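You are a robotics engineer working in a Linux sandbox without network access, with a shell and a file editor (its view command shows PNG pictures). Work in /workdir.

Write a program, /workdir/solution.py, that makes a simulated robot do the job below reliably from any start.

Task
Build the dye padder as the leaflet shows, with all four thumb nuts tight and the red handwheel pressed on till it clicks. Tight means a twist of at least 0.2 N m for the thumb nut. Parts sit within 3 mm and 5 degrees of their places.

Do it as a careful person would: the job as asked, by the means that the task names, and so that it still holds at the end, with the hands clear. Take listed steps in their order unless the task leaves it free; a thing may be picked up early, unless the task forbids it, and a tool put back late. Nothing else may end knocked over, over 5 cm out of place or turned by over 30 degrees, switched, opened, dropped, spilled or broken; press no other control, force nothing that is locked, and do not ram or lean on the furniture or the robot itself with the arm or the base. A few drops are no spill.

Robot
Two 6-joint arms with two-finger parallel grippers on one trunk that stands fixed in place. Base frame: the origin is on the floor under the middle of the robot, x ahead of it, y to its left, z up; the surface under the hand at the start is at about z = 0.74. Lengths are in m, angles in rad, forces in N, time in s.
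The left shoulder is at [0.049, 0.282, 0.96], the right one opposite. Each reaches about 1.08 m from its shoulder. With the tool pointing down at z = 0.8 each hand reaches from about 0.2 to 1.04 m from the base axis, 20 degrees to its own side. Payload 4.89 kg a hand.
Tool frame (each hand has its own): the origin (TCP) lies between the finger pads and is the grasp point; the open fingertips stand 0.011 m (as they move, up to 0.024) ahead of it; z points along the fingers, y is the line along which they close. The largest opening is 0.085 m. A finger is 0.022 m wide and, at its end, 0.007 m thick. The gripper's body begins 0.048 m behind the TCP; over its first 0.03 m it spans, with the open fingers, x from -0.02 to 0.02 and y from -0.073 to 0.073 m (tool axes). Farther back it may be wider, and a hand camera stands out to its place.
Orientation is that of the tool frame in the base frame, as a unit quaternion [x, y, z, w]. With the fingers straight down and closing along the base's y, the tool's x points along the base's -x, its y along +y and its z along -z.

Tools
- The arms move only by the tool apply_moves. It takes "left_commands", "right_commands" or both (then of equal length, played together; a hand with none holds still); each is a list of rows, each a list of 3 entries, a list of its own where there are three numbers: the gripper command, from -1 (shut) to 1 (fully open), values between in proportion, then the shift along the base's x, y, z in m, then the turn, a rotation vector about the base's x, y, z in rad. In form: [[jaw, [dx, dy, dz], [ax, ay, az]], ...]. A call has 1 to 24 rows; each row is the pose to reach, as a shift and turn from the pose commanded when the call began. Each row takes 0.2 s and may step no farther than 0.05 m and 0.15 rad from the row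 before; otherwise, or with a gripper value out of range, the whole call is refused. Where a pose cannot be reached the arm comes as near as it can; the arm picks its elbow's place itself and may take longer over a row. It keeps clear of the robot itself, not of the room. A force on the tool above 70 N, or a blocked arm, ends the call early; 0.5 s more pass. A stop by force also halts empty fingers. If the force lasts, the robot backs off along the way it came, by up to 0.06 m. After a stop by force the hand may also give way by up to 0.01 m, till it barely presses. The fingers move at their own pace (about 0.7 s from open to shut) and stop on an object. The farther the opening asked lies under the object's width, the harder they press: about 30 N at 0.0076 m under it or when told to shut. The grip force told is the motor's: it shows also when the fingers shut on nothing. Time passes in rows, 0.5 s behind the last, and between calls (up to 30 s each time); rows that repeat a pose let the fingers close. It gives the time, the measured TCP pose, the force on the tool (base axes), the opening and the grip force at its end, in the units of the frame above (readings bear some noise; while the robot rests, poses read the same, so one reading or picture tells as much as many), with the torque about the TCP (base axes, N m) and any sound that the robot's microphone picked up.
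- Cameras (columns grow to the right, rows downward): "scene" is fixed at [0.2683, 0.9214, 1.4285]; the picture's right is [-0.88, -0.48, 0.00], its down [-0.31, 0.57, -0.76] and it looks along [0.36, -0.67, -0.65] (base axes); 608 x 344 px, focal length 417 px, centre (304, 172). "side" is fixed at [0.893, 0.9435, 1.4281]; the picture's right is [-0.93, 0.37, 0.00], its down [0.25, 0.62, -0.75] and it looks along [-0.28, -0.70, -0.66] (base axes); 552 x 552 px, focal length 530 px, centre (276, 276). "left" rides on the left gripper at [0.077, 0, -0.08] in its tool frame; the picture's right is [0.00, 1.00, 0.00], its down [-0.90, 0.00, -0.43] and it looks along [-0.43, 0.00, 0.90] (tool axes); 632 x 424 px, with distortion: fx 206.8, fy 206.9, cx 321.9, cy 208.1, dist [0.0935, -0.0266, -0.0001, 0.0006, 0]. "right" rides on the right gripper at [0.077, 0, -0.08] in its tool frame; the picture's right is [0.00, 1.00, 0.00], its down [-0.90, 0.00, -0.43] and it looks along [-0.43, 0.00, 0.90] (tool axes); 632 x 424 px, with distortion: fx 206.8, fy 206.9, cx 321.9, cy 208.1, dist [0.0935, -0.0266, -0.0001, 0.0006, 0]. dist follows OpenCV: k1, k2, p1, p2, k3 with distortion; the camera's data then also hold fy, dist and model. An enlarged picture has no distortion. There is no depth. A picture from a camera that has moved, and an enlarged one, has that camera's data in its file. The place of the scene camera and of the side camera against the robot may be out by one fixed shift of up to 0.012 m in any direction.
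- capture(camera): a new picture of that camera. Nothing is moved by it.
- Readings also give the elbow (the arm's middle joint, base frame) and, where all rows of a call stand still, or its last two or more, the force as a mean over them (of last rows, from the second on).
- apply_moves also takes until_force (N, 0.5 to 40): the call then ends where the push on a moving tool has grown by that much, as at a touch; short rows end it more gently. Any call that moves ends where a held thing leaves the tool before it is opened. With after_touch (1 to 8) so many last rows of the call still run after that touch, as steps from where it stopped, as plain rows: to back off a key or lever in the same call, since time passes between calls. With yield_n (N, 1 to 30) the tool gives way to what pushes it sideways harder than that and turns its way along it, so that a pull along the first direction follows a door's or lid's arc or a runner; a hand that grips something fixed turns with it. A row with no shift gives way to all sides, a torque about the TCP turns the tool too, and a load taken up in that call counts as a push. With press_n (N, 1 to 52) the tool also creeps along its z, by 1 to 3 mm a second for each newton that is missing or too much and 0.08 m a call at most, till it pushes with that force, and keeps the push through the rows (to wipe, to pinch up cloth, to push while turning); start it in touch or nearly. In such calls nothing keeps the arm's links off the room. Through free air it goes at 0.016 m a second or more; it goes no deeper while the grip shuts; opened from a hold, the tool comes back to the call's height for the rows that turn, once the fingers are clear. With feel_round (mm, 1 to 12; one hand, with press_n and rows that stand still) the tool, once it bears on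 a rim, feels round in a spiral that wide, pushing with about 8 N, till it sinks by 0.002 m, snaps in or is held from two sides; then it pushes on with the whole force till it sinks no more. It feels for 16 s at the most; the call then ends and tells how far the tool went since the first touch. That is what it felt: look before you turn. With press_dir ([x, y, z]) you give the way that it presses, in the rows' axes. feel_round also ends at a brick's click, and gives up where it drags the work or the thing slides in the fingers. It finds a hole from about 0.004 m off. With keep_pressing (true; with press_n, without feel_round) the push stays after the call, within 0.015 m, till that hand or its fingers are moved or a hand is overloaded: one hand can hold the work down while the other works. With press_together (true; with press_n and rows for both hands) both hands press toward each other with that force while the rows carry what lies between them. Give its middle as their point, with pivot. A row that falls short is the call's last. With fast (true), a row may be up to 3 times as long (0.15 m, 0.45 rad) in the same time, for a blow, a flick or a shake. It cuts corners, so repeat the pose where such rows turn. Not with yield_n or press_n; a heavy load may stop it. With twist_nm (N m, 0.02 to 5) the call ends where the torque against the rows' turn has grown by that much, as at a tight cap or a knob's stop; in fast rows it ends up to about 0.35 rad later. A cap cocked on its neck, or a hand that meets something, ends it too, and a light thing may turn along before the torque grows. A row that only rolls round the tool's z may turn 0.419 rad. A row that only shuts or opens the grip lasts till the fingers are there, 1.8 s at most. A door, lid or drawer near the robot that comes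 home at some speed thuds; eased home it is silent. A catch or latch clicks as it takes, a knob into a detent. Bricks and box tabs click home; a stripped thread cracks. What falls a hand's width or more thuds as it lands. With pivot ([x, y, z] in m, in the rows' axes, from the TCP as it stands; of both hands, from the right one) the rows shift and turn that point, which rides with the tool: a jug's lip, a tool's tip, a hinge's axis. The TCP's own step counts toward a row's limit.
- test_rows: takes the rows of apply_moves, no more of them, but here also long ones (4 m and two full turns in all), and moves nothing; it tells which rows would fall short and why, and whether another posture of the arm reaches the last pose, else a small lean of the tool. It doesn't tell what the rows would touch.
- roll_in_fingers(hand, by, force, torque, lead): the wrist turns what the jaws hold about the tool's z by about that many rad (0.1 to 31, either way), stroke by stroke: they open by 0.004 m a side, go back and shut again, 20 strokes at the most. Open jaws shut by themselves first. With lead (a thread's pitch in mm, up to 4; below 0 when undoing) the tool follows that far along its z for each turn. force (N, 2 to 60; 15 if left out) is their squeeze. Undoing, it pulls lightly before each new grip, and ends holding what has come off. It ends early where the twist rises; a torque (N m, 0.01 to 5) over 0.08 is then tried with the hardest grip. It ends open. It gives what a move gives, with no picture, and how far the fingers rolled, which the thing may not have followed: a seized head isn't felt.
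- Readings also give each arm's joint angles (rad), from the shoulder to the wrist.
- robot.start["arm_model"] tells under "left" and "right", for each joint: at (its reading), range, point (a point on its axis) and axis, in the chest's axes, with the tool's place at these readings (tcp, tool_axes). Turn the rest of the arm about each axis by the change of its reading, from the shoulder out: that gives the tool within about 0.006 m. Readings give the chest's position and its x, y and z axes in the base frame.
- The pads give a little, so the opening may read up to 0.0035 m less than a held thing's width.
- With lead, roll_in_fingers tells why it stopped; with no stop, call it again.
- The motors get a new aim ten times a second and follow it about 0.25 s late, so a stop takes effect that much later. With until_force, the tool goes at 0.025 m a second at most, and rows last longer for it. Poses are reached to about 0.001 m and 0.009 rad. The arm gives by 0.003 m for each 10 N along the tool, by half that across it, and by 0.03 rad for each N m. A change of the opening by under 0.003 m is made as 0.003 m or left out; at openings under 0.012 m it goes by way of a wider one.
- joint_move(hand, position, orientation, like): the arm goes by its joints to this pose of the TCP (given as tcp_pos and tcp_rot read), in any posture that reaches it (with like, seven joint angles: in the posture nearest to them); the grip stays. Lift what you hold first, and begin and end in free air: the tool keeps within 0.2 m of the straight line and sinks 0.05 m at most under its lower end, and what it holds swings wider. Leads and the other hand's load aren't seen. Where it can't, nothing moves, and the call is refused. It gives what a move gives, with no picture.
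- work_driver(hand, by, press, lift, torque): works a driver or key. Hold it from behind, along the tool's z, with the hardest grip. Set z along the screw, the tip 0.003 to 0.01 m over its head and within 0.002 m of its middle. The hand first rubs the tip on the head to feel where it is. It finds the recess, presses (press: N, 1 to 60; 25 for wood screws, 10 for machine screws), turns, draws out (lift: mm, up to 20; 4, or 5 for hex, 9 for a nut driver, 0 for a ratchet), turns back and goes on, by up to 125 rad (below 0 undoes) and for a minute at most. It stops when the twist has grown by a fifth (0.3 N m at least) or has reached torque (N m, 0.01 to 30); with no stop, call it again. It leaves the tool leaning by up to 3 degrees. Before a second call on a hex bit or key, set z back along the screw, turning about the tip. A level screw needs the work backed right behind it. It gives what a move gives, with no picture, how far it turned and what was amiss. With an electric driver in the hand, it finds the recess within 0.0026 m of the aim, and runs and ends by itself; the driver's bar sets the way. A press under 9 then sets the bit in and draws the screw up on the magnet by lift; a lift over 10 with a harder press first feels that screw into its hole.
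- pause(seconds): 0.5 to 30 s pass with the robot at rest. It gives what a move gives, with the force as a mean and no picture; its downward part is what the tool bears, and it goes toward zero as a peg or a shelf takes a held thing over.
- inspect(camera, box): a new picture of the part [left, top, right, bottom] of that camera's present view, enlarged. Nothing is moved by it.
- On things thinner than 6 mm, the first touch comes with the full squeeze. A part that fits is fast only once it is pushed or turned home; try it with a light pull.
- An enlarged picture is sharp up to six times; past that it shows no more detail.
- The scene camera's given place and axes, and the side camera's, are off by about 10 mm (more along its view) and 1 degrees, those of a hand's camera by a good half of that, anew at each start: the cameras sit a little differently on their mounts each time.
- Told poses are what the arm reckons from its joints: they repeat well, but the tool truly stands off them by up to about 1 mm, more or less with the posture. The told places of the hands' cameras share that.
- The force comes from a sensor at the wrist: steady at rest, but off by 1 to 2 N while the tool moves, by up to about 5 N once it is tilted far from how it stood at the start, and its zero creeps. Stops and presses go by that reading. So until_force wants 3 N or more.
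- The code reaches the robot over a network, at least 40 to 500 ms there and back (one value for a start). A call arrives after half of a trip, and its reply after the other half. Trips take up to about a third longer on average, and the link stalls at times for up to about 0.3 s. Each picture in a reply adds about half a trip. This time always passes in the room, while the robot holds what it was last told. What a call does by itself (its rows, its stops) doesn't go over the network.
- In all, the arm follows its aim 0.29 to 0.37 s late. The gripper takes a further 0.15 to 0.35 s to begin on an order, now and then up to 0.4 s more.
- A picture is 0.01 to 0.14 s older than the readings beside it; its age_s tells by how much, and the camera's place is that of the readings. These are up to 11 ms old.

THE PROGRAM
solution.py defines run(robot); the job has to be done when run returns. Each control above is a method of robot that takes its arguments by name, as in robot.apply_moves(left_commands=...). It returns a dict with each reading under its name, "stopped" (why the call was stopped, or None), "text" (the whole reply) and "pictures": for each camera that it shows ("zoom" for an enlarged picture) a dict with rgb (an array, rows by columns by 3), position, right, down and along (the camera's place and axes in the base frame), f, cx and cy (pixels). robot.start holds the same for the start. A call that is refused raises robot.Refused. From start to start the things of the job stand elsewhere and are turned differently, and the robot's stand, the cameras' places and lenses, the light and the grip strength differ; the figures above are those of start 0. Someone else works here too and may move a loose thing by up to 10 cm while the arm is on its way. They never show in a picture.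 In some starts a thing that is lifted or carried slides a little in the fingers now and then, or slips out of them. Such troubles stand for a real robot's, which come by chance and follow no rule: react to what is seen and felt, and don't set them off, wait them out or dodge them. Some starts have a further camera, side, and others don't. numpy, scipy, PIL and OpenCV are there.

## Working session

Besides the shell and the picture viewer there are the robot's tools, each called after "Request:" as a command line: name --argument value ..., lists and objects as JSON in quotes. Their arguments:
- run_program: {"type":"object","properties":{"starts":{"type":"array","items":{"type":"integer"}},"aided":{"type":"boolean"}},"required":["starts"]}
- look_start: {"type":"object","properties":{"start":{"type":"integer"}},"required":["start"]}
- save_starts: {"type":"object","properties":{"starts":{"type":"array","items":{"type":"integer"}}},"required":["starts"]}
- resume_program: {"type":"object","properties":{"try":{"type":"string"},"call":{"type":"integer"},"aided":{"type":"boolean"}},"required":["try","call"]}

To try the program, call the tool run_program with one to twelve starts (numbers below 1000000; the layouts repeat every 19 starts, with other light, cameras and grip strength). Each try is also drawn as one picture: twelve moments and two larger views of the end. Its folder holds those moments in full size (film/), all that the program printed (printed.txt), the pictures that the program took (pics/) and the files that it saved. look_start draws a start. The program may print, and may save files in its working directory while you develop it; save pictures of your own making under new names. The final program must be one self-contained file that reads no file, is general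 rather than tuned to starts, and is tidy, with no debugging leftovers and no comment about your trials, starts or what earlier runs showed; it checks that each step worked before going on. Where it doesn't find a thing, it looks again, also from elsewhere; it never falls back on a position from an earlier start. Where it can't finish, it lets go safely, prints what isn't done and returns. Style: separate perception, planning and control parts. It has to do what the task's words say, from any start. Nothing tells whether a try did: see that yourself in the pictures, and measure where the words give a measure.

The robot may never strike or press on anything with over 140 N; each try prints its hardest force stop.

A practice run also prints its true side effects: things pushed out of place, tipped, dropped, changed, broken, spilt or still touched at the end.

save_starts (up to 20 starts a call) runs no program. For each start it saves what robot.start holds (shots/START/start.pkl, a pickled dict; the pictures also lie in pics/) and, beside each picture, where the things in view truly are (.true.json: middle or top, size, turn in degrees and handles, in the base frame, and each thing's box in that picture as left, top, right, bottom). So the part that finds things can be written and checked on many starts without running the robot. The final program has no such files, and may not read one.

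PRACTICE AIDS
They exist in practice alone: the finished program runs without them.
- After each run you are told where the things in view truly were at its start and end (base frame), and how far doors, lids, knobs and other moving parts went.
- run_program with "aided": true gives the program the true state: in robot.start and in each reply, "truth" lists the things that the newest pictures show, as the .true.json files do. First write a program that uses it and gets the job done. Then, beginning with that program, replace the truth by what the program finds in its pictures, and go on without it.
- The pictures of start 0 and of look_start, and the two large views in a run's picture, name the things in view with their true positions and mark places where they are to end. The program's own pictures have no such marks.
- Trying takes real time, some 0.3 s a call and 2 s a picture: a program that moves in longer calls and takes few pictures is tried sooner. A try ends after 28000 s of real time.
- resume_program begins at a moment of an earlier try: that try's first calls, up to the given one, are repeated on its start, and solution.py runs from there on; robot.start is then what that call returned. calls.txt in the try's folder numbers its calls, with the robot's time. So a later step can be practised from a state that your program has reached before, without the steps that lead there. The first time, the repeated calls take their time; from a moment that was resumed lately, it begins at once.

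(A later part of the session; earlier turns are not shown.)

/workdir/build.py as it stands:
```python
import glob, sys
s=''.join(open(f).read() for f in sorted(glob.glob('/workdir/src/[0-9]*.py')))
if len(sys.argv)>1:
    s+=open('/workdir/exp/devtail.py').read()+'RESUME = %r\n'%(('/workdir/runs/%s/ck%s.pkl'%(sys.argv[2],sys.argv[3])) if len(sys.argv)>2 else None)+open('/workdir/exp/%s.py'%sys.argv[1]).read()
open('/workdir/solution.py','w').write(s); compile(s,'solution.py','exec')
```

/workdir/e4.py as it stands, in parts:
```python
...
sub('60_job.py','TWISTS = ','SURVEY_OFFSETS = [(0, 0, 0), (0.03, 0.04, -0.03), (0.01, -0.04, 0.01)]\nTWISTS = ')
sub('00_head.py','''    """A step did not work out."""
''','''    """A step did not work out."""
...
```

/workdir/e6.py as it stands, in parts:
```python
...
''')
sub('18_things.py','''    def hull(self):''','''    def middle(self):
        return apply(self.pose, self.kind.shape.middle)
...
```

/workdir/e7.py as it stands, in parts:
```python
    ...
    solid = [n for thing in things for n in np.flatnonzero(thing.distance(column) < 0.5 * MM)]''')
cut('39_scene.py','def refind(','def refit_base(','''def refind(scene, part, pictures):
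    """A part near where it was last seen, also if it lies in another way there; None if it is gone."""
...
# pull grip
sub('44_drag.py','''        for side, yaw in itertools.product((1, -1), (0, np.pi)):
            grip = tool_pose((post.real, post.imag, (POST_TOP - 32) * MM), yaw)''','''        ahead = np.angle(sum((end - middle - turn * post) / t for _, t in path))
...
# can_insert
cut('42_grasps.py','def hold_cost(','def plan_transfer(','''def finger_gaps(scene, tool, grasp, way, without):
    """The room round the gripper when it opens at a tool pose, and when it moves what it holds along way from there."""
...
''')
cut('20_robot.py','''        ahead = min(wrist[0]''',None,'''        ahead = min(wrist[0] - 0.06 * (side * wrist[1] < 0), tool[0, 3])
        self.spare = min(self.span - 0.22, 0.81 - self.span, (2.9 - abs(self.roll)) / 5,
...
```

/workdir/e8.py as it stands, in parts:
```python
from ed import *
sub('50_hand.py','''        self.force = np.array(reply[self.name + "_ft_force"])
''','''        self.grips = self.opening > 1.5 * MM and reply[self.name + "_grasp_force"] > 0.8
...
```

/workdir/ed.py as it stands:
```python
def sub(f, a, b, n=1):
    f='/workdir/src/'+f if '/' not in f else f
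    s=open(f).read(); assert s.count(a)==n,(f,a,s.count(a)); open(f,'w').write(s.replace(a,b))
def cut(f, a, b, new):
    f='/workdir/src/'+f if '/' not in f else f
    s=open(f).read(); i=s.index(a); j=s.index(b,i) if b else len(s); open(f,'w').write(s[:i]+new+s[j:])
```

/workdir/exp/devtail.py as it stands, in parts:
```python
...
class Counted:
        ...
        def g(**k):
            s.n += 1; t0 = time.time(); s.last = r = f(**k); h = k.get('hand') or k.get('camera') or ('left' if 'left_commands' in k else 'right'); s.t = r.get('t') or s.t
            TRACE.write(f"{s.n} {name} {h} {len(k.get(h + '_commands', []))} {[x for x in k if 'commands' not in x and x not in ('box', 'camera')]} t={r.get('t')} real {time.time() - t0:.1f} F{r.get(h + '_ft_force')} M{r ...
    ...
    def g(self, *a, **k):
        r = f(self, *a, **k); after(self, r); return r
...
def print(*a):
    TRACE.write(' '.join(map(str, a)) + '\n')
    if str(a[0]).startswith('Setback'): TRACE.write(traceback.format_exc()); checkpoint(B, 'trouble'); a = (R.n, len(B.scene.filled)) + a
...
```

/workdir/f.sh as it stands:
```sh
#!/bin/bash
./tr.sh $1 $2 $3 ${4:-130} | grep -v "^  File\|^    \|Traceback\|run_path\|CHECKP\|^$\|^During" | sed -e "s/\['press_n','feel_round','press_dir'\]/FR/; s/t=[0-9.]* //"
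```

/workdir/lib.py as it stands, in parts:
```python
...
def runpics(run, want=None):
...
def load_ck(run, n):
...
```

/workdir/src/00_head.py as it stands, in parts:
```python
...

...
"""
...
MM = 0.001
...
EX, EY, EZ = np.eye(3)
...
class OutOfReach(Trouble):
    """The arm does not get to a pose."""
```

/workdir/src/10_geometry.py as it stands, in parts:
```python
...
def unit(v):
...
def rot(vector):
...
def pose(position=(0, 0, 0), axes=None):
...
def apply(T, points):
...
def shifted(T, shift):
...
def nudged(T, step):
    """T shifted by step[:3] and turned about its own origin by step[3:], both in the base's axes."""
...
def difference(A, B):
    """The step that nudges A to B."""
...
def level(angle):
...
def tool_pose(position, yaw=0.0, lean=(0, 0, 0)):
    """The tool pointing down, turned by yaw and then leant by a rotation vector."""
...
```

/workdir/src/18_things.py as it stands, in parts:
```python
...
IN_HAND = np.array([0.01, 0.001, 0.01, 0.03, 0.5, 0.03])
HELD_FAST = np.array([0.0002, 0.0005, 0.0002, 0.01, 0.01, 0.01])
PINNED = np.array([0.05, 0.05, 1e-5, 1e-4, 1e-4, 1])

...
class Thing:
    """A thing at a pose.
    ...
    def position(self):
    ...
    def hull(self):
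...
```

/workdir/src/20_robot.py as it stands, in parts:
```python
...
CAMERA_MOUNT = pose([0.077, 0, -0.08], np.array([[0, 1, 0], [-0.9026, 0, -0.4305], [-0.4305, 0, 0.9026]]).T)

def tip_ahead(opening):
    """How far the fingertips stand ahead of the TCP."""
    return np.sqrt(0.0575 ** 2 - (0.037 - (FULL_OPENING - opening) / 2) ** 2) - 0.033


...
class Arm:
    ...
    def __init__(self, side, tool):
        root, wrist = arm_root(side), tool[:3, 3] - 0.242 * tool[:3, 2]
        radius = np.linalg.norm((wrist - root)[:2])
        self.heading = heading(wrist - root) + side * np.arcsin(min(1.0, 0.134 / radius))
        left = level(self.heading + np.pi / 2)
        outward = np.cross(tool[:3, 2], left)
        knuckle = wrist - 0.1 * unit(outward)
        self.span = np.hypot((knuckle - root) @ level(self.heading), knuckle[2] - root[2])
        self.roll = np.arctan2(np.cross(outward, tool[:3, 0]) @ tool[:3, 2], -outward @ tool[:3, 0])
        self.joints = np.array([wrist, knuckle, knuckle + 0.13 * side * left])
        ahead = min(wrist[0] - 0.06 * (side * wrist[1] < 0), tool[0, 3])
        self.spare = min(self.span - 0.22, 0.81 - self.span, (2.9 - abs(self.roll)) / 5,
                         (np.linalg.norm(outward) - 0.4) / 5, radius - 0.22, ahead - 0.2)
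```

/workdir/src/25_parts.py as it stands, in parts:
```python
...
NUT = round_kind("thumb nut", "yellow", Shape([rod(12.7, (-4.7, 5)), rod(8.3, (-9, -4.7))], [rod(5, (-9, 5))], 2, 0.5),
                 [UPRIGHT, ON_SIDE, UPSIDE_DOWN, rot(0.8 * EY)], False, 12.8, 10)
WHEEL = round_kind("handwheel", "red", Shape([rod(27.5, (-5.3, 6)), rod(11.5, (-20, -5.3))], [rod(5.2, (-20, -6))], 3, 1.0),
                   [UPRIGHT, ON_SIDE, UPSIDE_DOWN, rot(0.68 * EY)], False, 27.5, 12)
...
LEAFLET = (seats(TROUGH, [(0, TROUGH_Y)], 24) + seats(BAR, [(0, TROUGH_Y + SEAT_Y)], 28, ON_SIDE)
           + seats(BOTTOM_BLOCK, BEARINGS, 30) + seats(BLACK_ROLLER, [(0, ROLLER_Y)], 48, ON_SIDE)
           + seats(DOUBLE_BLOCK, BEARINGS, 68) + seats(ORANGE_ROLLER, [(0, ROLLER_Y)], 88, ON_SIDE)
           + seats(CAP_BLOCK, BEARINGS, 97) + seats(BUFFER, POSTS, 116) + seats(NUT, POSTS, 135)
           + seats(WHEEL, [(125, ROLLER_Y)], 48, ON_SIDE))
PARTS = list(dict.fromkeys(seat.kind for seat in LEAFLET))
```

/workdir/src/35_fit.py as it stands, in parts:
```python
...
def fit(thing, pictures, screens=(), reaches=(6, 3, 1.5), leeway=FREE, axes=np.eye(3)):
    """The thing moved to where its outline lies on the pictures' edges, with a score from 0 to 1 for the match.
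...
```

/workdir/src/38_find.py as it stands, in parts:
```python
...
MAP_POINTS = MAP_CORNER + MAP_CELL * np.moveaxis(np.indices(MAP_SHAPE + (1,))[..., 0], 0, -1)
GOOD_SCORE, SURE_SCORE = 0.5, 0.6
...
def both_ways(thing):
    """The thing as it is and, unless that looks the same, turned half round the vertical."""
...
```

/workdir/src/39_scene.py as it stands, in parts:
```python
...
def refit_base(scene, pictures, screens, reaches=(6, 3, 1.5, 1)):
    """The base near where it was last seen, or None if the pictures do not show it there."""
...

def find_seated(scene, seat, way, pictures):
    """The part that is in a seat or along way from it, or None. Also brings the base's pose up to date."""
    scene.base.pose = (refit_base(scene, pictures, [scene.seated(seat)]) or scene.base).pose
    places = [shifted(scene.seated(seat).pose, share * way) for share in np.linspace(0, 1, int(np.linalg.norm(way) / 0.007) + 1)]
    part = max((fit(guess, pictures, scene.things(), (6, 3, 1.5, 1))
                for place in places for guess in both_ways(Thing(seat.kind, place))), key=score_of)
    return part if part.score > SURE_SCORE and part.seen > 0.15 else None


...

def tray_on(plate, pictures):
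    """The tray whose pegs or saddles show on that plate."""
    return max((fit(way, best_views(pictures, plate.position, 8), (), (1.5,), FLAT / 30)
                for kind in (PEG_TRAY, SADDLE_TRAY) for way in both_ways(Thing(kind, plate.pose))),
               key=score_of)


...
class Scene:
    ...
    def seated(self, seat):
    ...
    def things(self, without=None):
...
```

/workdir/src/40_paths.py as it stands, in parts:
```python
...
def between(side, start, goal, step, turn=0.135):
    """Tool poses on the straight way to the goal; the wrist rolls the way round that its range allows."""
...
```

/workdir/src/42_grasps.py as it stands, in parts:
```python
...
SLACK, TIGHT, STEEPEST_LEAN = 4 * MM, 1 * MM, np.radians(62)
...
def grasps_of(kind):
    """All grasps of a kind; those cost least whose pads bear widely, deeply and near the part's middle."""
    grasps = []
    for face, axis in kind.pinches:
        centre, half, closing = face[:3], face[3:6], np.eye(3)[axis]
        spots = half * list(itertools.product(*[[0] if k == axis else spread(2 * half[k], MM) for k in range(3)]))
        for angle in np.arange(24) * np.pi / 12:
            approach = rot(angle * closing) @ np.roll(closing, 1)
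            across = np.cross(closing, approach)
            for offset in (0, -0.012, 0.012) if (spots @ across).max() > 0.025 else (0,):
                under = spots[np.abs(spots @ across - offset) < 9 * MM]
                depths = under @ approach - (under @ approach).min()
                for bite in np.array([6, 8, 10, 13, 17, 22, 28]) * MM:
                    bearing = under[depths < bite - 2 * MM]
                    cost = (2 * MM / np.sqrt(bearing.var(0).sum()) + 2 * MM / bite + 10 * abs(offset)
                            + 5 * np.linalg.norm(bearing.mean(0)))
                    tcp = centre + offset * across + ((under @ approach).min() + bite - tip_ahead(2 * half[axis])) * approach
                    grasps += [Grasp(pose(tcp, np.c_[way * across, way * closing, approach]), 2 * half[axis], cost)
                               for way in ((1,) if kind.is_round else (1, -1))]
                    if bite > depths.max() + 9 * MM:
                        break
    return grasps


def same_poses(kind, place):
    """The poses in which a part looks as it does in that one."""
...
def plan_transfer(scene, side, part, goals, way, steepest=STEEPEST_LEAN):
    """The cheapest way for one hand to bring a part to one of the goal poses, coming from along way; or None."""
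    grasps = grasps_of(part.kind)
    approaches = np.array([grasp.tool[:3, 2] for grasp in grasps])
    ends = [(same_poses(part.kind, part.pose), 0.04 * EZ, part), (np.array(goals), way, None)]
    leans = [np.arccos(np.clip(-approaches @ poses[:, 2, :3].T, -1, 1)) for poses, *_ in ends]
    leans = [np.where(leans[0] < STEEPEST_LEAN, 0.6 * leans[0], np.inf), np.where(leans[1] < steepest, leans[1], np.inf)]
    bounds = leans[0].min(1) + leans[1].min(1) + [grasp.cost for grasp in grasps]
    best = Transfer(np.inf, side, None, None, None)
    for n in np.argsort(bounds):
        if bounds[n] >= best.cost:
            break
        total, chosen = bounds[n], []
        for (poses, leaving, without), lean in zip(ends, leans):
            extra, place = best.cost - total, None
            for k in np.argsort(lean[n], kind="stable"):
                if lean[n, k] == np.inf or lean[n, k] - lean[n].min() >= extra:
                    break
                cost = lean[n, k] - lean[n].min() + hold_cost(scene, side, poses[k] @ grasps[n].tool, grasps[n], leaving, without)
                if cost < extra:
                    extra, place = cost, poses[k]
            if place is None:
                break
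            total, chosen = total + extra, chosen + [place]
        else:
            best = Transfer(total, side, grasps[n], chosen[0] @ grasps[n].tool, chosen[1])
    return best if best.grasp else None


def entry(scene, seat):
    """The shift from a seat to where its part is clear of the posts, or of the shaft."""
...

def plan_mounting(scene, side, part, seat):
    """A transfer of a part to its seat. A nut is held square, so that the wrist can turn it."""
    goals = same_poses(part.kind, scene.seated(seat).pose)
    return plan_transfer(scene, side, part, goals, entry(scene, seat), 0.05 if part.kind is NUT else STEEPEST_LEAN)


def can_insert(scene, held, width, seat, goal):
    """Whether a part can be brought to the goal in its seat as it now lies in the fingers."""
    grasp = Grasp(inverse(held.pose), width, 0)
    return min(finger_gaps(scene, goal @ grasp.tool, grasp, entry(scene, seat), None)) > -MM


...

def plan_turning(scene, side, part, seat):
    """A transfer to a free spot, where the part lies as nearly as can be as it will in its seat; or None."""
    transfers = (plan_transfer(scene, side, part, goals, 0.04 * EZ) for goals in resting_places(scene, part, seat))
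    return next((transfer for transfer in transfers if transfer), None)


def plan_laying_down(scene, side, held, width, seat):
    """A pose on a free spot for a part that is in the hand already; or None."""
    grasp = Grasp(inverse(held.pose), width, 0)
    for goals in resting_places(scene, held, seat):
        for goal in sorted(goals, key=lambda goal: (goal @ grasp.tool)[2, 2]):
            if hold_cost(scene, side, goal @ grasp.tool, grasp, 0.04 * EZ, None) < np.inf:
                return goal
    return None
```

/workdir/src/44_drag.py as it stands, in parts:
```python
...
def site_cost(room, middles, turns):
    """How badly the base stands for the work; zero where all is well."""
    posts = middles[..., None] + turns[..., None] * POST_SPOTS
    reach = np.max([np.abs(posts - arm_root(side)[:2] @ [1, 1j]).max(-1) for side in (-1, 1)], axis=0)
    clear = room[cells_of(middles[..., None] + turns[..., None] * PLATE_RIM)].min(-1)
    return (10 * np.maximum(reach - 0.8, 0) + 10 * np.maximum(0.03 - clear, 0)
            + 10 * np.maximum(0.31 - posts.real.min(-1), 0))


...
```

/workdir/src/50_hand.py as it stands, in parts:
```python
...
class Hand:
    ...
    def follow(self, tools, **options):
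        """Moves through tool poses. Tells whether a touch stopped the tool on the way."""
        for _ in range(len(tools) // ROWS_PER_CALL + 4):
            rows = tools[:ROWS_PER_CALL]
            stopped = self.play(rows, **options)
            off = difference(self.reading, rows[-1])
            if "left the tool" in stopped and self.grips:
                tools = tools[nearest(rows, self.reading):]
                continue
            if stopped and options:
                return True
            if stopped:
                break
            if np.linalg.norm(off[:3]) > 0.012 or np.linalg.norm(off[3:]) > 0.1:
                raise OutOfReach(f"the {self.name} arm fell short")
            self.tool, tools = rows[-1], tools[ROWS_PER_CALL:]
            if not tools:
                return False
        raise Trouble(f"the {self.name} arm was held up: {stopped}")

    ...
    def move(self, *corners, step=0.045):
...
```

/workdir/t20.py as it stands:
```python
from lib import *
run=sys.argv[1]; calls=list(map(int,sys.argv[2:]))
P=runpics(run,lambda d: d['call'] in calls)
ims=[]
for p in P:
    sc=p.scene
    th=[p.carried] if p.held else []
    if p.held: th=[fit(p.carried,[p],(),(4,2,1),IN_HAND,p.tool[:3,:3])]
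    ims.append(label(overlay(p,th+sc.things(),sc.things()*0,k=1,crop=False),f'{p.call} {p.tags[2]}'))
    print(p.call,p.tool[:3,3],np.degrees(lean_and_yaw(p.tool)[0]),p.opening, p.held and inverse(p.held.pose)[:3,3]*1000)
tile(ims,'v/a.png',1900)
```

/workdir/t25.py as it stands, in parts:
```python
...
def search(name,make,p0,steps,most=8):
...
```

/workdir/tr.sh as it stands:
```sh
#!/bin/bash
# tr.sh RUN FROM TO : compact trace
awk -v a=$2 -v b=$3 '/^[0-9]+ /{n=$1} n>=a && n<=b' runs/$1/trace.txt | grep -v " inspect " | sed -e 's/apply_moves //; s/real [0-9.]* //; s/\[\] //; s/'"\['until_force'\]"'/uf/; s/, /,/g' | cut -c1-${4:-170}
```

```bash
cd /workdir && ./f.sh 022_start192 752 777 230 | sed -e 's/ M\[[^]]*\]//' | cut -c1-170| grep -v refit_base; ./f.sh 022_start192 856 872 330 | sed -e 's/ M\[[^]]*\]//' | cut -c1-270| grep -v refit_base
```

```text
752 right 14 uf F[1.0,-0.7,0.5] w0.0632 g0.1 p[0.5523,-0.1506,0.7704]  
753 right 1 F[1.3,-0.9,0.4] w0.0543 g39.2 p[0.5524,-0.1505,0.7705]  
754 right 2 F[1.2,-1.0,0.5] w0.0543 g39.1 p[0.5524,-0.1505,0.7705]  
755 right 6 F[1.2,-0.7,-0.9] w0.0543 g39.6 p[0.5523,-0.1504,0.8106]  
756 right 16 F[0.0,0.9,-0.3] w0.0543 g39.8 p[0.3819,-0.0002,0.8109]  
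  held handwheel 0.78 seen 0.90 moved [  1.4   1.1   0.4 -13.7  23.6   1.2]
758 right 2 F[-0.5,1.2,0.4] w0.0543 g39.1 p[0.3804,-0.002,0.8106]  
759 right 9 uf F[-0.1,0.1,0.2] w0.0543 g39.5 p[0.3805,-0.0019,0.7763]  
760 right 6 uf F[-0.1,1.2,3.6] w0.0543 g40.0 p[0.3806,-0.0019,0.7692]  
761 right 1 F[0.0,1.4,1.2] w0.0629 g0.0 p[0.3806,-0.0018,0.7683]  
762 right 4 F[-0.6,0.2,-0.2] w0.0629 g0.0 p[0.3805,-0.002,0.8076]  
763 right 1 F[-0.7,0.0,-0.5] w0.0848 g0.0 p[0.3805,-0.002,0.8077]  
764 right 7 F[0.7,-0.2,-0.2] w0.0848 g0.1 p[0.3902,0.0933,0.8456]  
766 right 4 F[0.9,0.9,0.3] w0.0848 g0.0 p[0.3841,-0.0004,0.8435]  
768 right 4 F[-0.7,0.5,-0.6] w0.0848 g0.0 p[0.4773,-0.0187,0.8462]  
  refind handwheel 0.76 seen 1.00 moved [ -2.1   2.2  -1.3 -16.9  29.3  -5.1]
  refind handwheel 0.51 seen 1.00 moved [ -2.7   1.8  -1.4 -17.3  30.   -2.3]
  refind handwheel 0.76 seen 1.00 moved [ 0.  -0.   0.  -0.   0.1 -0.1]
770 right 1 F[0.0,0.5,-0.1] w0.0629 g0.2 p[0.4771,-0.0186,0.8463]  
771 right 4 F[-0.1,0.6,0.6] w0.0629 g0.1 p[0.383,0.0029,0.8267]  
772 right 14 uf F[-0.2,0.9,0.5] w0.0629 g0.0 p[0.3821,0.0023,0.7873]  
773 right 1 F[0.0,0.9,0.8] w0.054 g40.2 p[0.3821,0.0022,0.7875]  
774 right 2 F[0.0,0.8,0.8] w0.054 g39.4 p[0.3821,0.0022,0.7875]  
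775 right 6 F[0.4,0.2,0.1] w0.0335 g1.9 p[0.3822,0.0021,0.8273] {'stopped': 'stopped in row 6 (right hand): the held thing left the tool; the commanded pose is now the me
776 right 2 F[-0.4,0.2,0.1] w0.0 g22.0 p[0.3817,0.0031,0.8276]  
Setback: the handwheel slipped out of the fingers.
777 right 17 F[0.3,0.7,-0.6] w0.0 g21.9 p[0.3204,-0.6203,1.08]  
856 right 10 F[-0.8,1.4,0.6] w0.0848 g0.1 p[0.8066,0.1394,1.0571]  
FOUND base 0.55 (417 270 740); handwheel 0.79 (404 24 761)
858 right 12 F[0.8,0.4,-0.6] w0.0848 g0.1 p[0.4086,0.1178,0.8386]  
860 right 4 F[-0.5,1.0,0.1] w0.0848 g0.0 p[0.4035,0.0244,0.8365]  
862 right 4 F[-0.5,1.0,-0.3] w0.0848 g0.0 p[0.4967,0.0072,0.8385]  
  refind handwheel 0.77 seen 1.00 moved [ 0.1 -0.1  0.4 -1.1  1.3  0.5]
  refind handwheel 0.26 seen 1.00 moved [   0.5    0.2   -2.5  242.5 -126.1  -14.8]
  refind handwheel 0.78 seen 1.00 moved [-0.  -0.   0.  -0.  -0.2 -0.1]
864 right 1 F[-0.3,0.8,-0.1] w0.0629 g0.1 p[0.4966,0.0073,0.8385]  
865 right 10 F[1.6,-2.1,0.3] w0.0629 g0.1 p[0.44,0.0538,0.7989]  
866 right 14 uf F[1.5,-0.7,0.4] w0.0629 g0.0 p[0.4161,0.0342,0.7748]  
867 right 1 F[1.4,-1.2,-0.3] w0.0543 g38.8 p[0.4163,0.0343,0.7751]  
868 right 2 F[1.6,-1.0,-0.1] w0.0543 g39.8 p[0.4163,0.0343,0.7751]  
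869 right 6 F[0.9,-0.4,-1.5] w0.0543 g39.7 p[0.4159,0.0341,0.8145]  
870 right 23 F[0.6,-0.4,-0.9] w0.0543 g39.4 p[0.2994,0.2342,0.9345] {'right hand out of reach,approached as far as the arm can': 'row 15 (row 15: the arm would meet the other arm; short by 0.011 m and 0.052 rad)'} 
Setback: the right arm fell short.
871 right 24 F[-0.3,1.0,0.2] w0.0 g33.2 p[0.3797,0.0588,0.8539] {'stopped': 'stopped in row 21 (right hand): the held thing left the tool; the commanded pose is now the measured one','stopped in row 21 (right hand)': 'the held thing left the tool; the commanded pose is 
Setback: the handwheel slipped out of the fingers.
872 right 23 F[0.6,1.3,-0.3] w0.0 g32.0 p[0.3207,-0.6202,1.0804]  
```

```bash
cd /workdir && python t20.py 022_start200 639 642 644 649 654 656 660 662 664 && python -c "
import cv2; i=cv2.imread('v/a.png'); print(i.shape)"
```

```text
639 [0.37 0.21 0.92] [ 35.01 -28.     0.  ] 0.0168 [ 17.6   0.  -17.6]
642 [0.36 0.2  0.92] [ 38.33 -30.84   0.  ] 0.0168 [ 22.87   0.04 -16.99]
644 [0.37 0.21 0.92] [ 35.67 -28.52   0.  ] 0.0168 [ 16.43  -0.16 -16.71]
649 [0.37 0.21 0.9 ] [ 36.04 -28.35   0.  ] 0.0173 [ 16.22   0.25 -16.69]
654 [0.45 0.28 0.92] [-0.03 -0.05  0.  ] 0.0853 None
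656 [0.38 0.22 0.92] [-0.03  0.11  0.  ] 0.0853 None
660 [0.45 0.28 0.96] [ 0.25 -0.2   0.  ] 0.0853 None
662 [0.37 0.22 0.95] [-0.3  -0.05  0.  ] 0.0853 None
664 [0.42 0.14 0.95] [ 0.13  0.13 -0.  ] 0.0853 None
(1269, 1902, 3)
```

View /workdir/v/a.png

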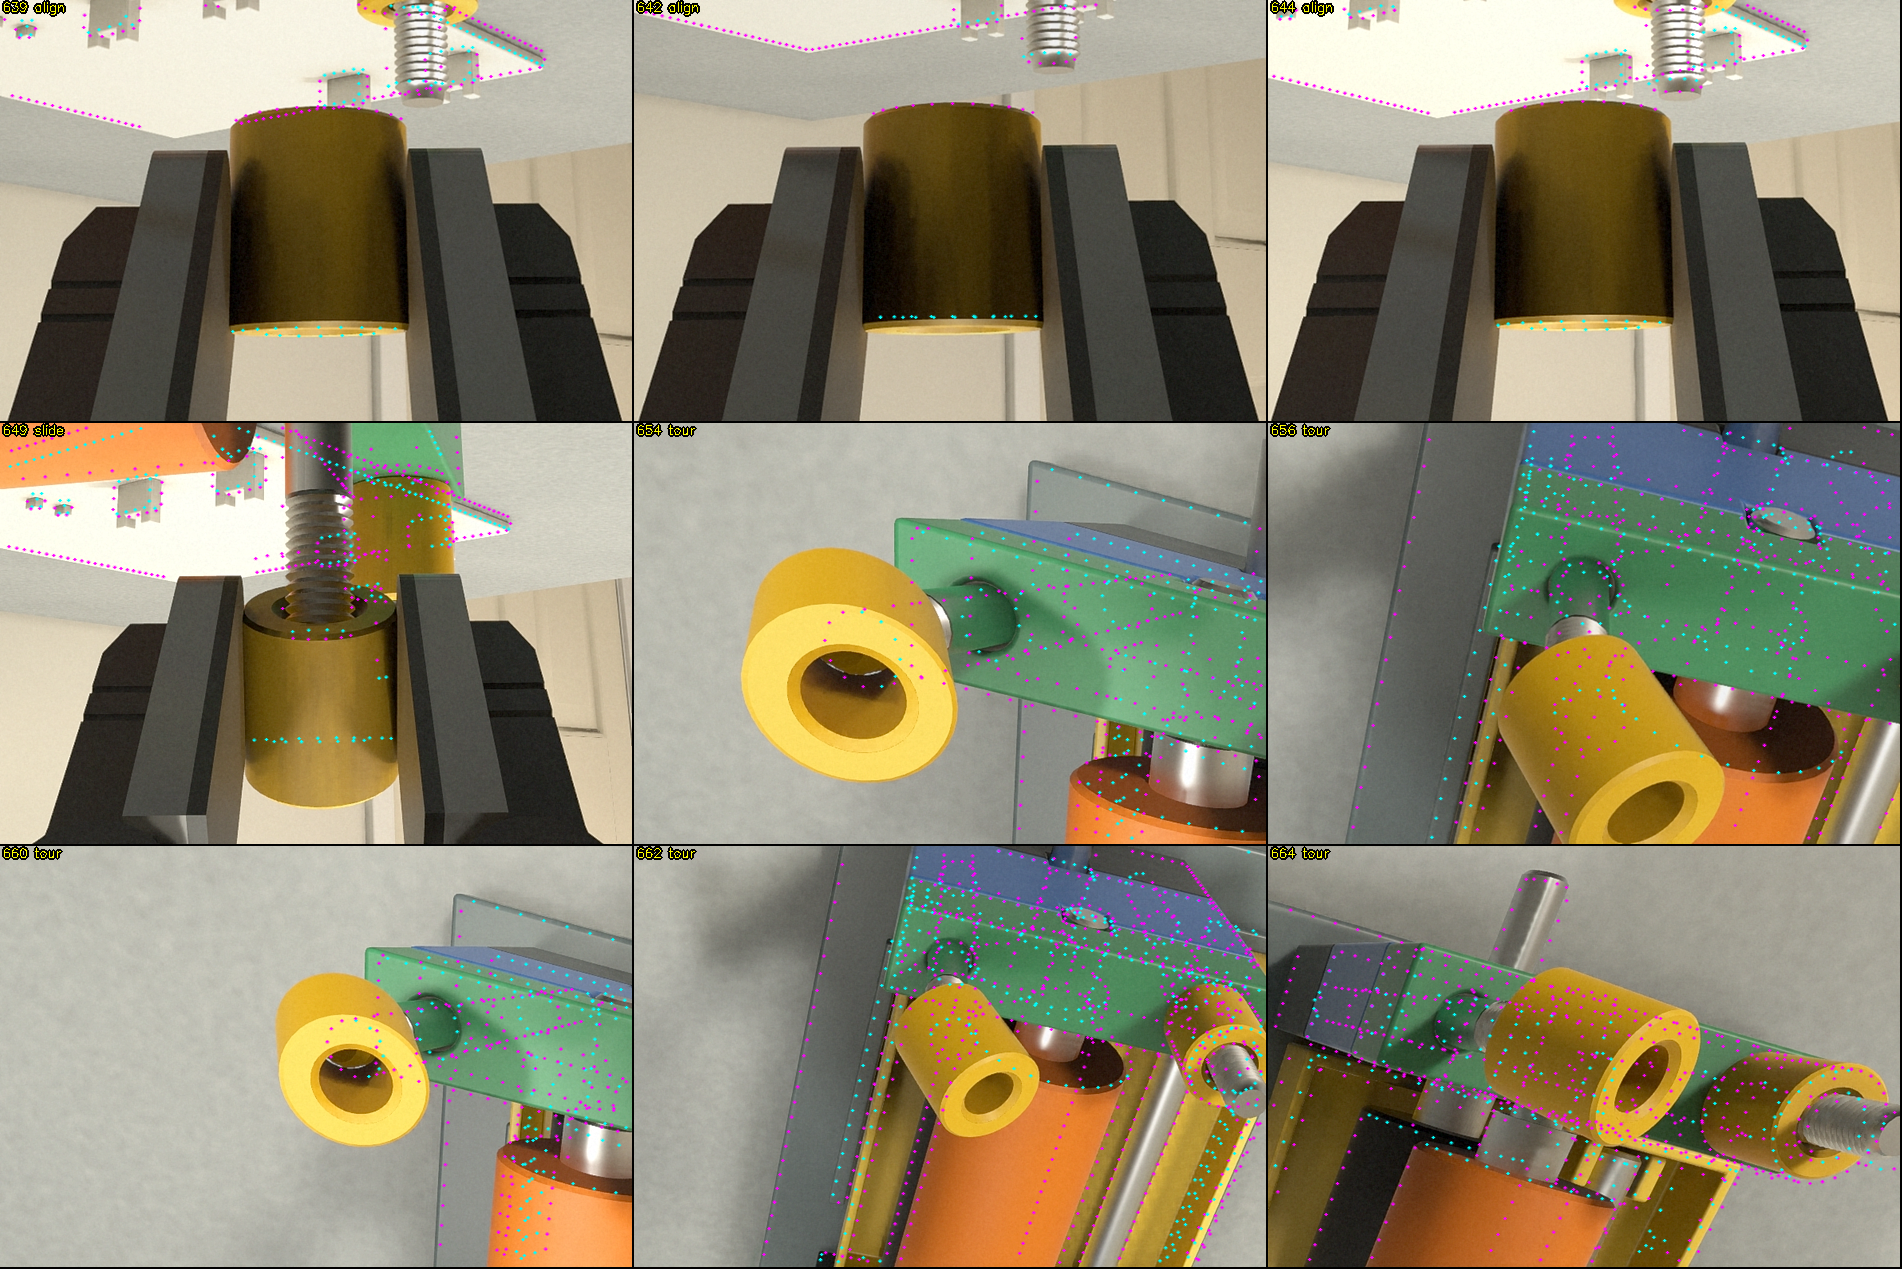

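```bash
cd /workdir && cp -r src old/src_0915 && cat > exp/p1.py <<'E'
def main(b):
    for side in (1,-1):
        idle, work = b.hands[side], b.hands[-side]
        for park in [(0.32,0.62,1.08,0.5),(0.3,0.78,1.1,0.8),(0.22,0.8,1.1,1.0),(0.3,0.7,1.25,0.7)]:
            idle.move(tool_pose((park[0],park[1]*side,park[2]),park[3]*side))
            print('park',side,park,R.last[idle.name+'_elbow'], idle.reading[:3,3]*100)
            for x in (0.28,0.34,0.42,0.52):
                out=[]
                for yaw,lean in ((0,0),(1.5,0),(3.0,0),(-1.2,0),(1.5,0.7)):
                    start=tool_pose((x+0.1,0,1.0),0.6*side)
                    work.move(start)
                    a=tool_pose((x,0.05*side,0.92),yaw*side,[-lean*side,0,0])
                    tools=between(work.side,start,a,0.2,0.5); k=len(tools)
                    tools+=[shifted(a,[0,side*0.03*i,0]) for i in range(1,15)]
                    rows=[[1,s[:3].tolist(),s[3:].tolist()] for s in (difference(work.tool,T) for T in tools)]
                    try: r=R.test_rows(**{work.name+'_commands':rows})
                    except Exception as e: out.append(repr(e)[:80]); continue
                    import re
                    m=re.search(r'row (\d+): ([^;]*)',r['text'])
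                    out.append(f"{0.05+0.03*(int(m.group(1))-k):.2f} {m.group(2)[-14:]}" if m else r['text'][:30])
                print(x,out)
            work.move(tool_pose((0.45,-0.3*side,1.05),0))
        print(r['text'][:600])
        idle.move(tool_pose((0.45,0.3*side,1.05),0))
E
python build.py p1
```

```text
(no output)
```

Request:
run_program --starts '[205]'

```text
start 205: the program ran to its end; ended at 265 s after 338 calls; force stops 0; side effects: none; picture: runs/023_start205/film.png
truly, at the start (base frame, m): padder base middle [0.516, 0.275, 0.81], turned 151.0 degrees; dye trough middle [0.764, 0.733, 0.758], turned 126.0 degrees; dip bar middle [0.708, 0.485, 0.754], turned 96.0 degrees; bottom bearing block middle [0.718, 0.09, 0.766], turned -93.0 degrees; bottom bearing block middle [0.716, 0.04, 0.766], turned -93.0 degrees; double bearing block middle [0.713, -0.01, 0.768], turned -93.0 degrees; double bearing block middle [0.711, -0.06, 0.768], turned -93.0 degrees; cap bearing block middle [0.708, -0.11, 0.757], turned -93.0 degrees; cap bearing block middle [0.749, -0.168, 0.757], turned -104.0 degrees; black roller middle [0.593, 0.551, 0.77], turned -174.0 degrees; orange roller middle [0.525, 0.554, 0.77], turned -174.0 degrees; spring buffer middle [0.643, 0.129, 0.749], turned 177.0 degrees; spring buffer middle [0.513, 0.078, 0.758], turned 142.0 degrees; spring buffer middle [0.48, 0.02, 0.749], turned 91.0 degrees; spring buffer middle [0.508, 0.002, 0.758], turned 49.0 degrees; thumb nut middle [0.575, 0.076, 0.755], turned -151.0 degrees
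truly, at the end (base frame, m): padder base middle [0.516, 0.275, 0.81], turned 151.0 degrees; dye trough middle [0.764, 0.733, 0.758], turned 126.0 degrees; dip bar middle [0.708, 0.485, 0.754], turned 96.0 degrees; bottom bearing block middle [0.718, 0.09, 0.766], turned -93.0 degrees; bottom bearing block middle [0.716, 0.04, 0.766], turned -93.0 degrees; double bearing block middle [0.713, -0.01, 0.768], turned -93.0 degrees; double bearing block middle [0.711, -0.06, 0.768], turned -93.0 degrees; cap bearing block middle [0.708, -0.11, 0.757], turned -93.0 degrees; cap bearing block middle [0.749, -0.168, 0.757], turned -104.0 degrees; black roller middle [0.593, 0.551, 0.77], turned -174.0 degrees; orange roller middle [0.525, 0.554, 0.77], turned -174.0 degrees; spring buffer middle [0.643, 0.129, 0.749], turned 177.0 degrees; spring buffer middle [0.513, 0.078, 0.758], turned 142.0 degrees; spring buffer middle [0.48, 0.02, 0.749], turned 91.0 degrees; spring buffer middle [0.508, 0.002, 0.758], turned 49.0 degrees; thumb nut middle [0.575, 0.076, 0.755], turned -151.0 degrees
 reaches the last pose from here)
park -1 (0.32, 0.62, 1.08, 0.5) [-0.025, -0.2493, 1.3398] [ 32. -62. 108.]
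0.28 ['0.26  the other arm', '0.26  the other arm', '0.26  the other arm', '0.20  the other arm', '0.20  the other arm']
0.34 ['0.29  the other arm', '0.38  the other arm', '0.47  the shoulder)', '0.47  the shoulder)', '0.29  the shoulder)']
0.42 ['0.44  the shoulder)', '0.44  the shoulder)', '0.44  the shoulder)', '0.44  the shoulder)', '0.26  the shoulder)']
0.52 ['0.38  the shoulder)', '0.38  the shoulder)', '0.38  the shoulder)', '0.38  the shoulder)', '0.20  the shoulder)']
park -1 (0.3, 0.78, 1.1, 0.8) [0.0447, -0.342, 1.3779] [ 30. -78. 110.]
0.28 ['0.29  the other arm', '0.29  the other arm', '0.29  the other arm', '0.23  the other arm', '0.20  the other arm']
0.34 ['0.32  the other arm', '0.35  the other arm', '0.47  the shoulder)', '0.38  the other arm', '0.29  the shoulder)']
0.42 ['0.44  the shoulder)', '0.44  the shoulder)', '0.44  the shoulder)', '0.44  the shoulder)', '0.26  the shoulder)']
0.52 ['0.38  the shoulder)', '0.38  the shoulder)', '0.38  the shoulder)', '0.38  the shoulder)', '0.20  the shoulder)']
park -1 (0.22, 0.8, 1.1, 1.0) [0.06, -0.3181, 1.373] [ 22. -80. 110.]
0.28 ['0.29  the other arm', '0.32  the other arm', '0.32  the other arm', '0.26  the other arm', '0.20  the other arm']
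0.34 ['0.32  the other arm', '0.35  the other arm', '0.47  the shoulder)', '0.38  the other arm', '0.29  the shoulder)']
0.42 ['0.44  the shoulder)', '0.44  the shoulder)', '0.44  the shoulder)', '0.44  the shoulder)', '0.26  the shoulder)']
0.52 ['0.38  the shoulder)', '0.38  the shoulder)', '0.38  the shoulder)', '0.38  the shoulder)', '0.20  the shoulder)']
park -1 (0.3, 0.7, 1.25, 0.7) [0.0239, -0.297, 1.365] [ 29.9 -70.  125. ]
0.28 ['0.29  the other arm', '0.29  the other arm', '0.29  the other arm', '0.23  the other arm', '0.20  the other arm']
0.34 ['0.29  the other arm', '0.35  the other arm', '0.47  the shoulder)', '0.38  the other arm', '0.29  the shoulder)']
0.42 ['0.44  the shoulder)', '0.44  the shoulder)', '0.44  the shoulder)', '0.44  the shoulder)', '0.26  the shoulder)']
0.52 ['0.38  the shoulder)', '0.38  the shoulder)', '0.38  the shoulder)', '0.38  the shoulder)', '0.20  the shoulder)']
left hand would fall short: row 9, 10, 11, 12, 13, 14, 15, 16, 17, 18 (row 9: joint 3 at its end (1 is at the shoulder); short by 0.017 m and 0.0 rad; no clear posture reaches the last pose from here)
filled 0 calls 338 robot 265 real 429
```

```bash
cd /workdir && cat ed.py && cat > e11.py <<'E'
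from ed import *
# reach model: the other arm's shoulder
sub('20_robot.py','''        ahead = min(wrist[0] - 0.06 * (side * wrist[1] < 0), tool[0, 3])
''','''        ahead = min(x - max(0.6 * (-side * y - 0.05), least * (side * y < 0))
                    for (x, y, _), least in ((wrist, 0.06), (tool[:3, 3], 0)))
''')
sub('44_drag.py','''            + 10 * np.maximum(0.31 - posts.real.min(-1), 0))''',
'''            + 10 * np.maximum(0.31 + 0.6 * np.maximum(np.abs(posts.imag) - 0.12, 0) - posts.real, 0).max(-1))''')
# grasps off the middle
sub('42_grasps.py','''            for offset in (0, -0.012, 0.012) if (spots @ across).max() > 0.025 else (0,):''',
'''            for offset in np.multiply((0, -1, 1), 0.012 if (spots @ across).max() > 0.025 else 0.008):''')
sub('42_grasps.py','''                    bearing = under[depths < bite - 2 * MM]
''','''                    bearing = under[depths < bite - 2 * MM]
''')
sub('42_grasps.py','''    approaches = np.array([grasp.tool[:3, 2] for grasp in grasps])
''','''    approaches, sights = (np.array([grasp.tool[:3, :3] @ ahead for grasp in grasps]) for ahead in (EZ, SIGHT))
''')
sub('42_grasps.py','''    leans = [np.where(leans[0] < STEEPEST_LEAN, 0.6 * leans[0], np.inf), np.where(leans[1] < steepest, leans[1], np.inf)]
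''','''    poor_sight = 0.5 * (1 - (sights @ ends[1][0][:, 2, :3].T) ** 2)
    leans = [np.where(leans[0] < STEEPEST_LEAN, 0.6 * leans[0], np.inf),
             np.where(leans[1] < steepest, leans[1] + poor_sight, np.inf)]
''')
sub('20_robot.py','''

def tip_ahead''','''SIGHT = unit(0.02 * EZ - CAMERA_MOUNT[:3, 3])


def tip_ahead''')
E
python e11.py && cat > t52.py <<'E'
from lib import *
# chain of turnings for each kind and rest on the bare table
run,n=sys.argv[1],int(sys.argv[2]); sc,_=load_ck(run,n); sc.loose=[t for t in sc.loose if t.kind is WHEEL][:0]
rng=np.random.default_rng(int(sys.argv[3])); only=sys.argv[4:] 
room=sc.room(sc.things()); pts=MAP_POINTS[(room>0.05)&(MAP_POINTS[...,0]>0.33)&(MAP_POINTS[...,0]<0.8)&(np.abs(MAP_POINTS[...,1]-0.1)<0.4)]
for kind in PARTS:
    if only and not any(o in kind.name for o in only): continue
    k=[i for i,s in enumerate(LEAFLET) if s.kind is kind][-1]; seat=LEAFLET[k]; sc.filled=LEAFLET[:k]
    for r,rest in enumerate(kind.rests):
        for rep in range(2):
            spot=pts[rng.integers(len(pts))]; part=Thing(kind,pose(spot-(kind.shape.hull@rest[2]).min()*EZ,rot(rng.uniform(0,6.3)*EZ)@rest)); out=[]; t0=time.time()
            side=1 if spot[1]>0 else -1
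            for step in range(5):
                sc.loose=[part]
                t=plan_mounting(sc,side,part,seat) or plan_mounting(sc,-side,part,seat); last=bool(t)
                t=t or plan_turning(sc,side,part,seat) or plan_turning(sc,-side,part,seat)
                if not t: out.append('NONE'); break
                side=t.side; g=t.grasp.tool; tip=apply(g,tip_ahead(t.grasp.width)*EZ); gl=t.goal@g
                sg=lambda T:np.degrees(np.arccos(-T[2,2]))*(1 if T[2,0]>=-1e-6 else -1)
                out.append(f"[{'LR'[side<0]} {sg(t.pick):.0f}>{sg(gl):.0f} off{tip@g[:3,0]*1000:.0f} d{tip@g[:3,2]*1000:.0f} {'MOUNT' if last else 'tilt%.0f'%np.degrees(np.arccos(np.clip(t.goal[2,2],-1,1)))}]")
                if last: break
                part=Thing(kind,t.goal)
            print(kind.name,r,spot[:2],' '.join(out),'%.0fs'%(time.time()-t0),flush=True)
E
export OMP_NUM_THREADS=1; (python t52.py 022_start194 988 0 nut buffer wheel > v/o1.txt &  python t52.py 022_start205 $(ls runs/022_start205/ck*.pkl | sed 's/.*ck//; s/.pkl//' | sort -n | tail -1) 1 nut buffer wheel > v/o2.txt; wait); cat v/o1.txt; echo; cat v/o2.txt
```

```text
def sub(f, a, b, n=1):
    f='/workdir/src/'+f if '/' not in f else f
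    s=open(f).read(); assert s.count(a)==n,(f,a,s.count(a)); open(f,'w').write(s.replace(a,b))
def cut(f, a, b, new):
    f='/workdir/src/'+f if '/' not in f else f
    s=open(f).read(); i=s.index(a); j=s.index(b,i) if b else len(s); open(f,'w').write(s[:i]+new+s[j:])
spring buffer 0 [0.71 0.24] [L 0>-0 off0 d4 MOUNT] 5s
spring buffer 0 [ 0.59 -0.22] [R 0>-0 off0 d4 MOUNT] 4s
spring buffer 1 [ 0.44 -0.19] [R -45>45 off0 d-0 MOUNT] 7s
spring buffer 1 [ 0.43 -0.21] [R -45>45 off0 d-0 MOUNT] 6s
thumb nut 0 [0.56 0.45] [L 0>-0 off0 d5 MOUNT] 1s
thumb nut 0 [0.58 0.47] [L 0>-0 off0 d5 MOUNT] 1s
thumb nut 1 [0.57 0.48] [L 60>-30 off0 d0 tilt0] [L 0>-0 off0 d5 MOUNT] 3s
thumb nut 1 [0.76 0.22] [L 30>-14 off0 d4 tilt46] [R 46>-0 off8 d8 MOUNT] 3s
thumb nut 2 [ 0.53 -0.27] [R 60>-30 off8 d2 tilt90] [R 60>-30 off0 d0 tilt0] [R 0>-0 off0 d5 MOUNT] 9s
thumb nut 2 [0.71 0.38] [L 60>-30 off8 d2 tilt90] [L 30>-14 off0 d4 tilt46] [L 46>-0 off8 d8 MOUNT] 11s
thumb nut 3 [0.71 0.24] [L 46>-0 off8 d8 MOUNT] 2s
thumb nut 3 [0.47 0.44] [L -1>45 off8 d4 tilt0] [L 0>-0 off0 d5 MOUNT] 2s
handwheel 0 [0.44 0.38] [L -45>45 off0 d12 MOUNT] 1s
handwheel 0 [0.5  0.31] [L -45>45 off0 d12 MOUNT] 1s
handwheel 1 [ 0.43 -0.27] [R 0>0 off0 d8 MOUNT] 1s
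handwheel 1 [ 0.45 -0.11] [R 0>0 off0 d8 MOUNT] 1s
handwheel 2 [0.49 0.44] [L -45>45 off-8 d1 tilt90] [L 0>0 off0 d8 MOUNT] 13s
handwheel 2 [0.59 0.44] [L -45>45 off-8 d1 tilt90] [L 0>0 off0 d8 MOUNT] 18s
handwheel 3 [0.68 0.36] [L -36>15 off0 d12 MOUNT] 1s
handwheel 3 [0.79 0.25] [L -36>15 off0 d12 MOUNT] 0s

spring buffer 0 [0.43 0.09] [L 0>-0 off0 d4 MOUNT] 5s
spring buffer 0 [0.44 0.02] [L 0>-0 off0 d4 MOUNT] 3s
spring buffer 1 [0.69 0.35] [L -45>45 off0 d-0 MOUNT] 6s
spring buffer 1 [0.74 0.38] [L -45>45 off0 d-0 MOUNT] 4s
thumb nut 0 [0.39 0.13] [L 0>-0 off0 d5 MOUNT] 2s
thumb nut 0 [0.69 0.33] [L 0>-0 off0 d5 MOUNT] 1s
thumb nut 1 [0.35 0.01] [L 60>-30 off0 d0 tilt0] [L 0>-0 off0 d5 MOUNT] 2s
thumb nut 1 [ 0.34 -0.25] [R 15>59 off8 d9 tilt46] [R -1>21 off0 d0 tilt46] [L 46>-0 off8 d8 MOUNT] 21s
thumb nut 2 [0.69 0.35] [L 60>-30 off8 d2 tilt90] [L 60>-30 off0 d0 tilt0] [L 0>-0 off0 d5 MOUNT] 9s
thumb nut 2 [0.4  0.01] [L 60>-30 off8 d2 tilt90] [L 60>-30 off0 d0 tilt0] [L 0>-0 off0 d5 MOUNT] 9s
thumb nut 3 [0.35 0.04] [L -1>45 off8 d4 tilt0] [L 0>-0 off0 d5 MOUNT] 3s
thumb nut 3 [ 0.43 -0.24] [R -31>15 off0 d3 tilt0] [L 0>-0 off0 d5 MOUNT] 7s
handwheel 0 [0.73 0.35] [L -45>45 off0 d12 tilt90] [L 0>45 off0 d13 MOUNT] 19s
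handwheel 0 [ 0.37 -0.26] [R -45>45 off0 d12 tilt90] [L 0>45 off0 d13 MOUNT] 20s
handwheel 1 [0.34 0.09] [L 0>-45 off0 d13 MOUNT] 2s
handwheel 1 [ 0.39 -0.06] [L 0>45 off0 d13 MOUNT] 6s
handwheel 2 [0.65 0.34] [L -45>45 off-8 d1 tilt90] [L 0>-45 off0 d13 MOUNT] 19s
handwheel 2 [0.75 0.2 ] [L -45>45 off-8 d1 tilt90] [L 0>-45 off0 d13 MOUNT] 16s
handwheel 3 [0.73 0.31] [L 53>-45 off0 d8 MOUNT] 3s
handwheel 3 [ 0.39 -0.21] [L -43>61 off-8 d0 MOUNT] 4s
```

```bash
cd /workdir && cat > e12.py <<'E'
from ed import *
sub('42_grasps.py','''    poor_sight = 0.5 * (1 - (sights @ ends[1][0][:, 2, :3].T) ** 2)''','''    poor_sight = 0.5 * unit(way)[2] * (1 - (sights @ ends[1][0][:, 2, :3].T) ** 2)''')
cut('42_grasps.py','def plan_mounting','def can_insert','''def plan_mounting(scene, sides, part, seat):
    """A transfer of a part to its seat by the first hand that can do it, or None. A nut is held square, for turning."""
    goals, steepest = same_poses(part.kind, scene.seated(seat).pose), 0.05 if part.kind is NUT else STEEPEST_LEAN
    return first(plan_transfer(scene, side, part, goals, entry(scene, seat), steepest) for side in sides)


''')
cut('42_grasps.py','def plan_turning','def plan_laying_down','''def plan_turning(scene, sides, part, seat):
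    """A transfer to a free spot, where the part lies as nearly as can be as it will in its seat; or None."""
    return first(plan_transfer(scene, side, part, goals, 0.04 * EZ)
                 for goals in resting_places(scene, part, seat) for side in sides)


''')
sub('00_head.py','''    """The arm does not get to a pose."""
''','''    """The arm does not get to a pose."""


def first(results):
    return next(filter(None, results), None)
''')
sub('50_hand.py','''if "left the tool" in stopped and self.grips:''','''if "left the tool" in stopped:''')

# perception
cut('39_scene.py','def find_seated','def tray_on','''def find_seated(scene, seat, way, pictures, tilt=0.0):
    """The part that is in a seat or along way from it, straight or cocked by about tilt; or None.

    Also brings the base's pose up to date.
    """
    scene.base.pose = (refit_base(scene, pictures, [scene.seated(seat)]) or scene.base).pose
    shifts = np.linspace(0 * way, way, int(np.linalg.norm(way) / 0.007) + 1)
    steps = [np.r_[shift, 0, 0, 0] for shift in shifts]
    if tilt:
        lever = -scene.seated(seat).hull()[:, 2].min() + scene.seated(seat).position[2]
        steps += [np.r_[shift + tilt * lever * level(angle), tilt * level(angle + np.pi / 2)]
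                  for shift in shifts[-3:] for angle in np.arange(6) * np.pi / 3]
    guesses = [guess for step in steps for guess in both_ways(Thing(seat.kind, nudged(scene.seated(seat).pose, step)))]
    part = max((fit(guess, pictures, scene.things(), (6, 3, 1.5, 1)) for guess in guesses), key=score_of)
    return part if part.score > SURE_SCORE and part.seen > 0.15 else None


def refit_held(part, picture, screens, shifts):
    """A part in the fingers; it is taken to have moved there no farther than the picture speaks for."""
    def fitted(shift, leeway):
        guess = Thing(part.kind, shifted(part.pose, shift))
        return fit(guess, [picture], screens, (4, 2, 1), leeway, picture.tool[:3, :3])

    fits = [fitted(0, HELD_FAST), fitted(0, HELD_LIGHTLY), max((fitted(shift, IN_HAND) for shift in shifts), key=score_of)]
    return next(found for found in fits if found.score > max(map(score_of, fits)) - 0.05)


def search_held(part, picture, screens):
    """A part that has slid or turned far in the fingers."""
    axes = picture.tool[:3, :3]
    moves = itertools.product((-0.008, 0, 0.008), (-0.008, 0, 0.008, 0.016), (-0.3, 0, 0.3))
    guesses = [Thing(part.kind, nudged(part.pose, np.r_[axes @ (x, 0, z), turn * axes[:, 1]])) for x, z, turn in moves]
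    return max((fit(guess, [picture], screens, (6, 3, 1.5, 1), IN_HAND, axes) for guess in guesses), key=score_of)


''')
sub('18_things.py','''PINNED =''','''HELD_LIGHTLY = np.array([0.0006, 0.0005, 0.0006, 0.01, 0.05, 0.01])
PINNED =''')
E
python e12.py; cat > t53.py <<'E'
from lib import *
P=runpics('022_start200',lambda d: d['call'] in (639,642,649,660,662,664))
for p in P[:3]:
    part=p.carried
    for nm,lw in (('fast',HELD_FAST),('light',HELD_LIGHTLY),('free',IN_HAND)):
        f=fit(part,[p],(),(4,2,1),lw,p.tool[:3,:3]); print(p.call,nm,'%.2f %.2f'%(f.score,f.seen),difference(part.pose,f.pose)*1000)
    f=search_held(part,p,p.scene.things()); print('search %.2f %.2f'%(f.score,f.seen),difference(part.pose,f.pose)*1000, (f.position-p.scene.seated(LEAFLET[13]).position)*1000)
sc=P[3].scene; seat=LEAFLET[13]; t0=time.time()
f=find_seated(sc,seat,entry(sc,seat),P[3:],0.006/seat.kind.shape.radius); print(time.time()-t0, f and (f.score,(f.position-sc.seated(seat).position)*1000,f.pose[:3,2]))
E
python t53.py
```

```text
639 fast 0.77 0.57 [ 0.03  0.04  0.17 -2.01  1.78  0.  ]
639 light 0.79 0.57 [ 0.15  0.13  0.35  8.29 -6.11 -0.01]
639 free 0.84 0.55 [-0.98 -1.27  0.8  -6.68  3.87  0.02]
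search 0.84 0.59 [-0.74 -1.01  0.76 -7.27  3.24  0.06] [-0.36 -0.67 52.32]
642 fast 0.79 0.57 [ 0.02 -0.03  0.09  0.4   0.24  0.  ]
642 light 0.79 0.59 [-0.08 -0.15  0.16  2.78 -2.08  0.01]
642 free 0.75 0.57 [ 0.15  0.1  -0.03  2.52  1.95  0.02]
search 0.84 0.57 [ -1.5   -1.99   0.64  38.28 -31.1    0.12] [-1.46 -2.59 51.9 ]
649 fast 0.22 0.57 [-0.02  0.01 -0.03  0.03 -0.36 -0.  ]
649 light 0.24 0.55 [-0.03 -0.02 -0.05  0.78 -0.72 -0.01]
649 free 0.25 0.55 [  0.74   0.88   1.08 -13.11   8.75   0.13]
search 0.78 0.45 [   2.04    2.7     5.03 -415.66  323.65    7.05] [ 1.6   2.34 29.84]
1.2119605541229248 (np.float64(0.8760586233274928), array([ 2.62,  2.78, 30.12]), array([0.3 , 0.37, 0.88]))
```

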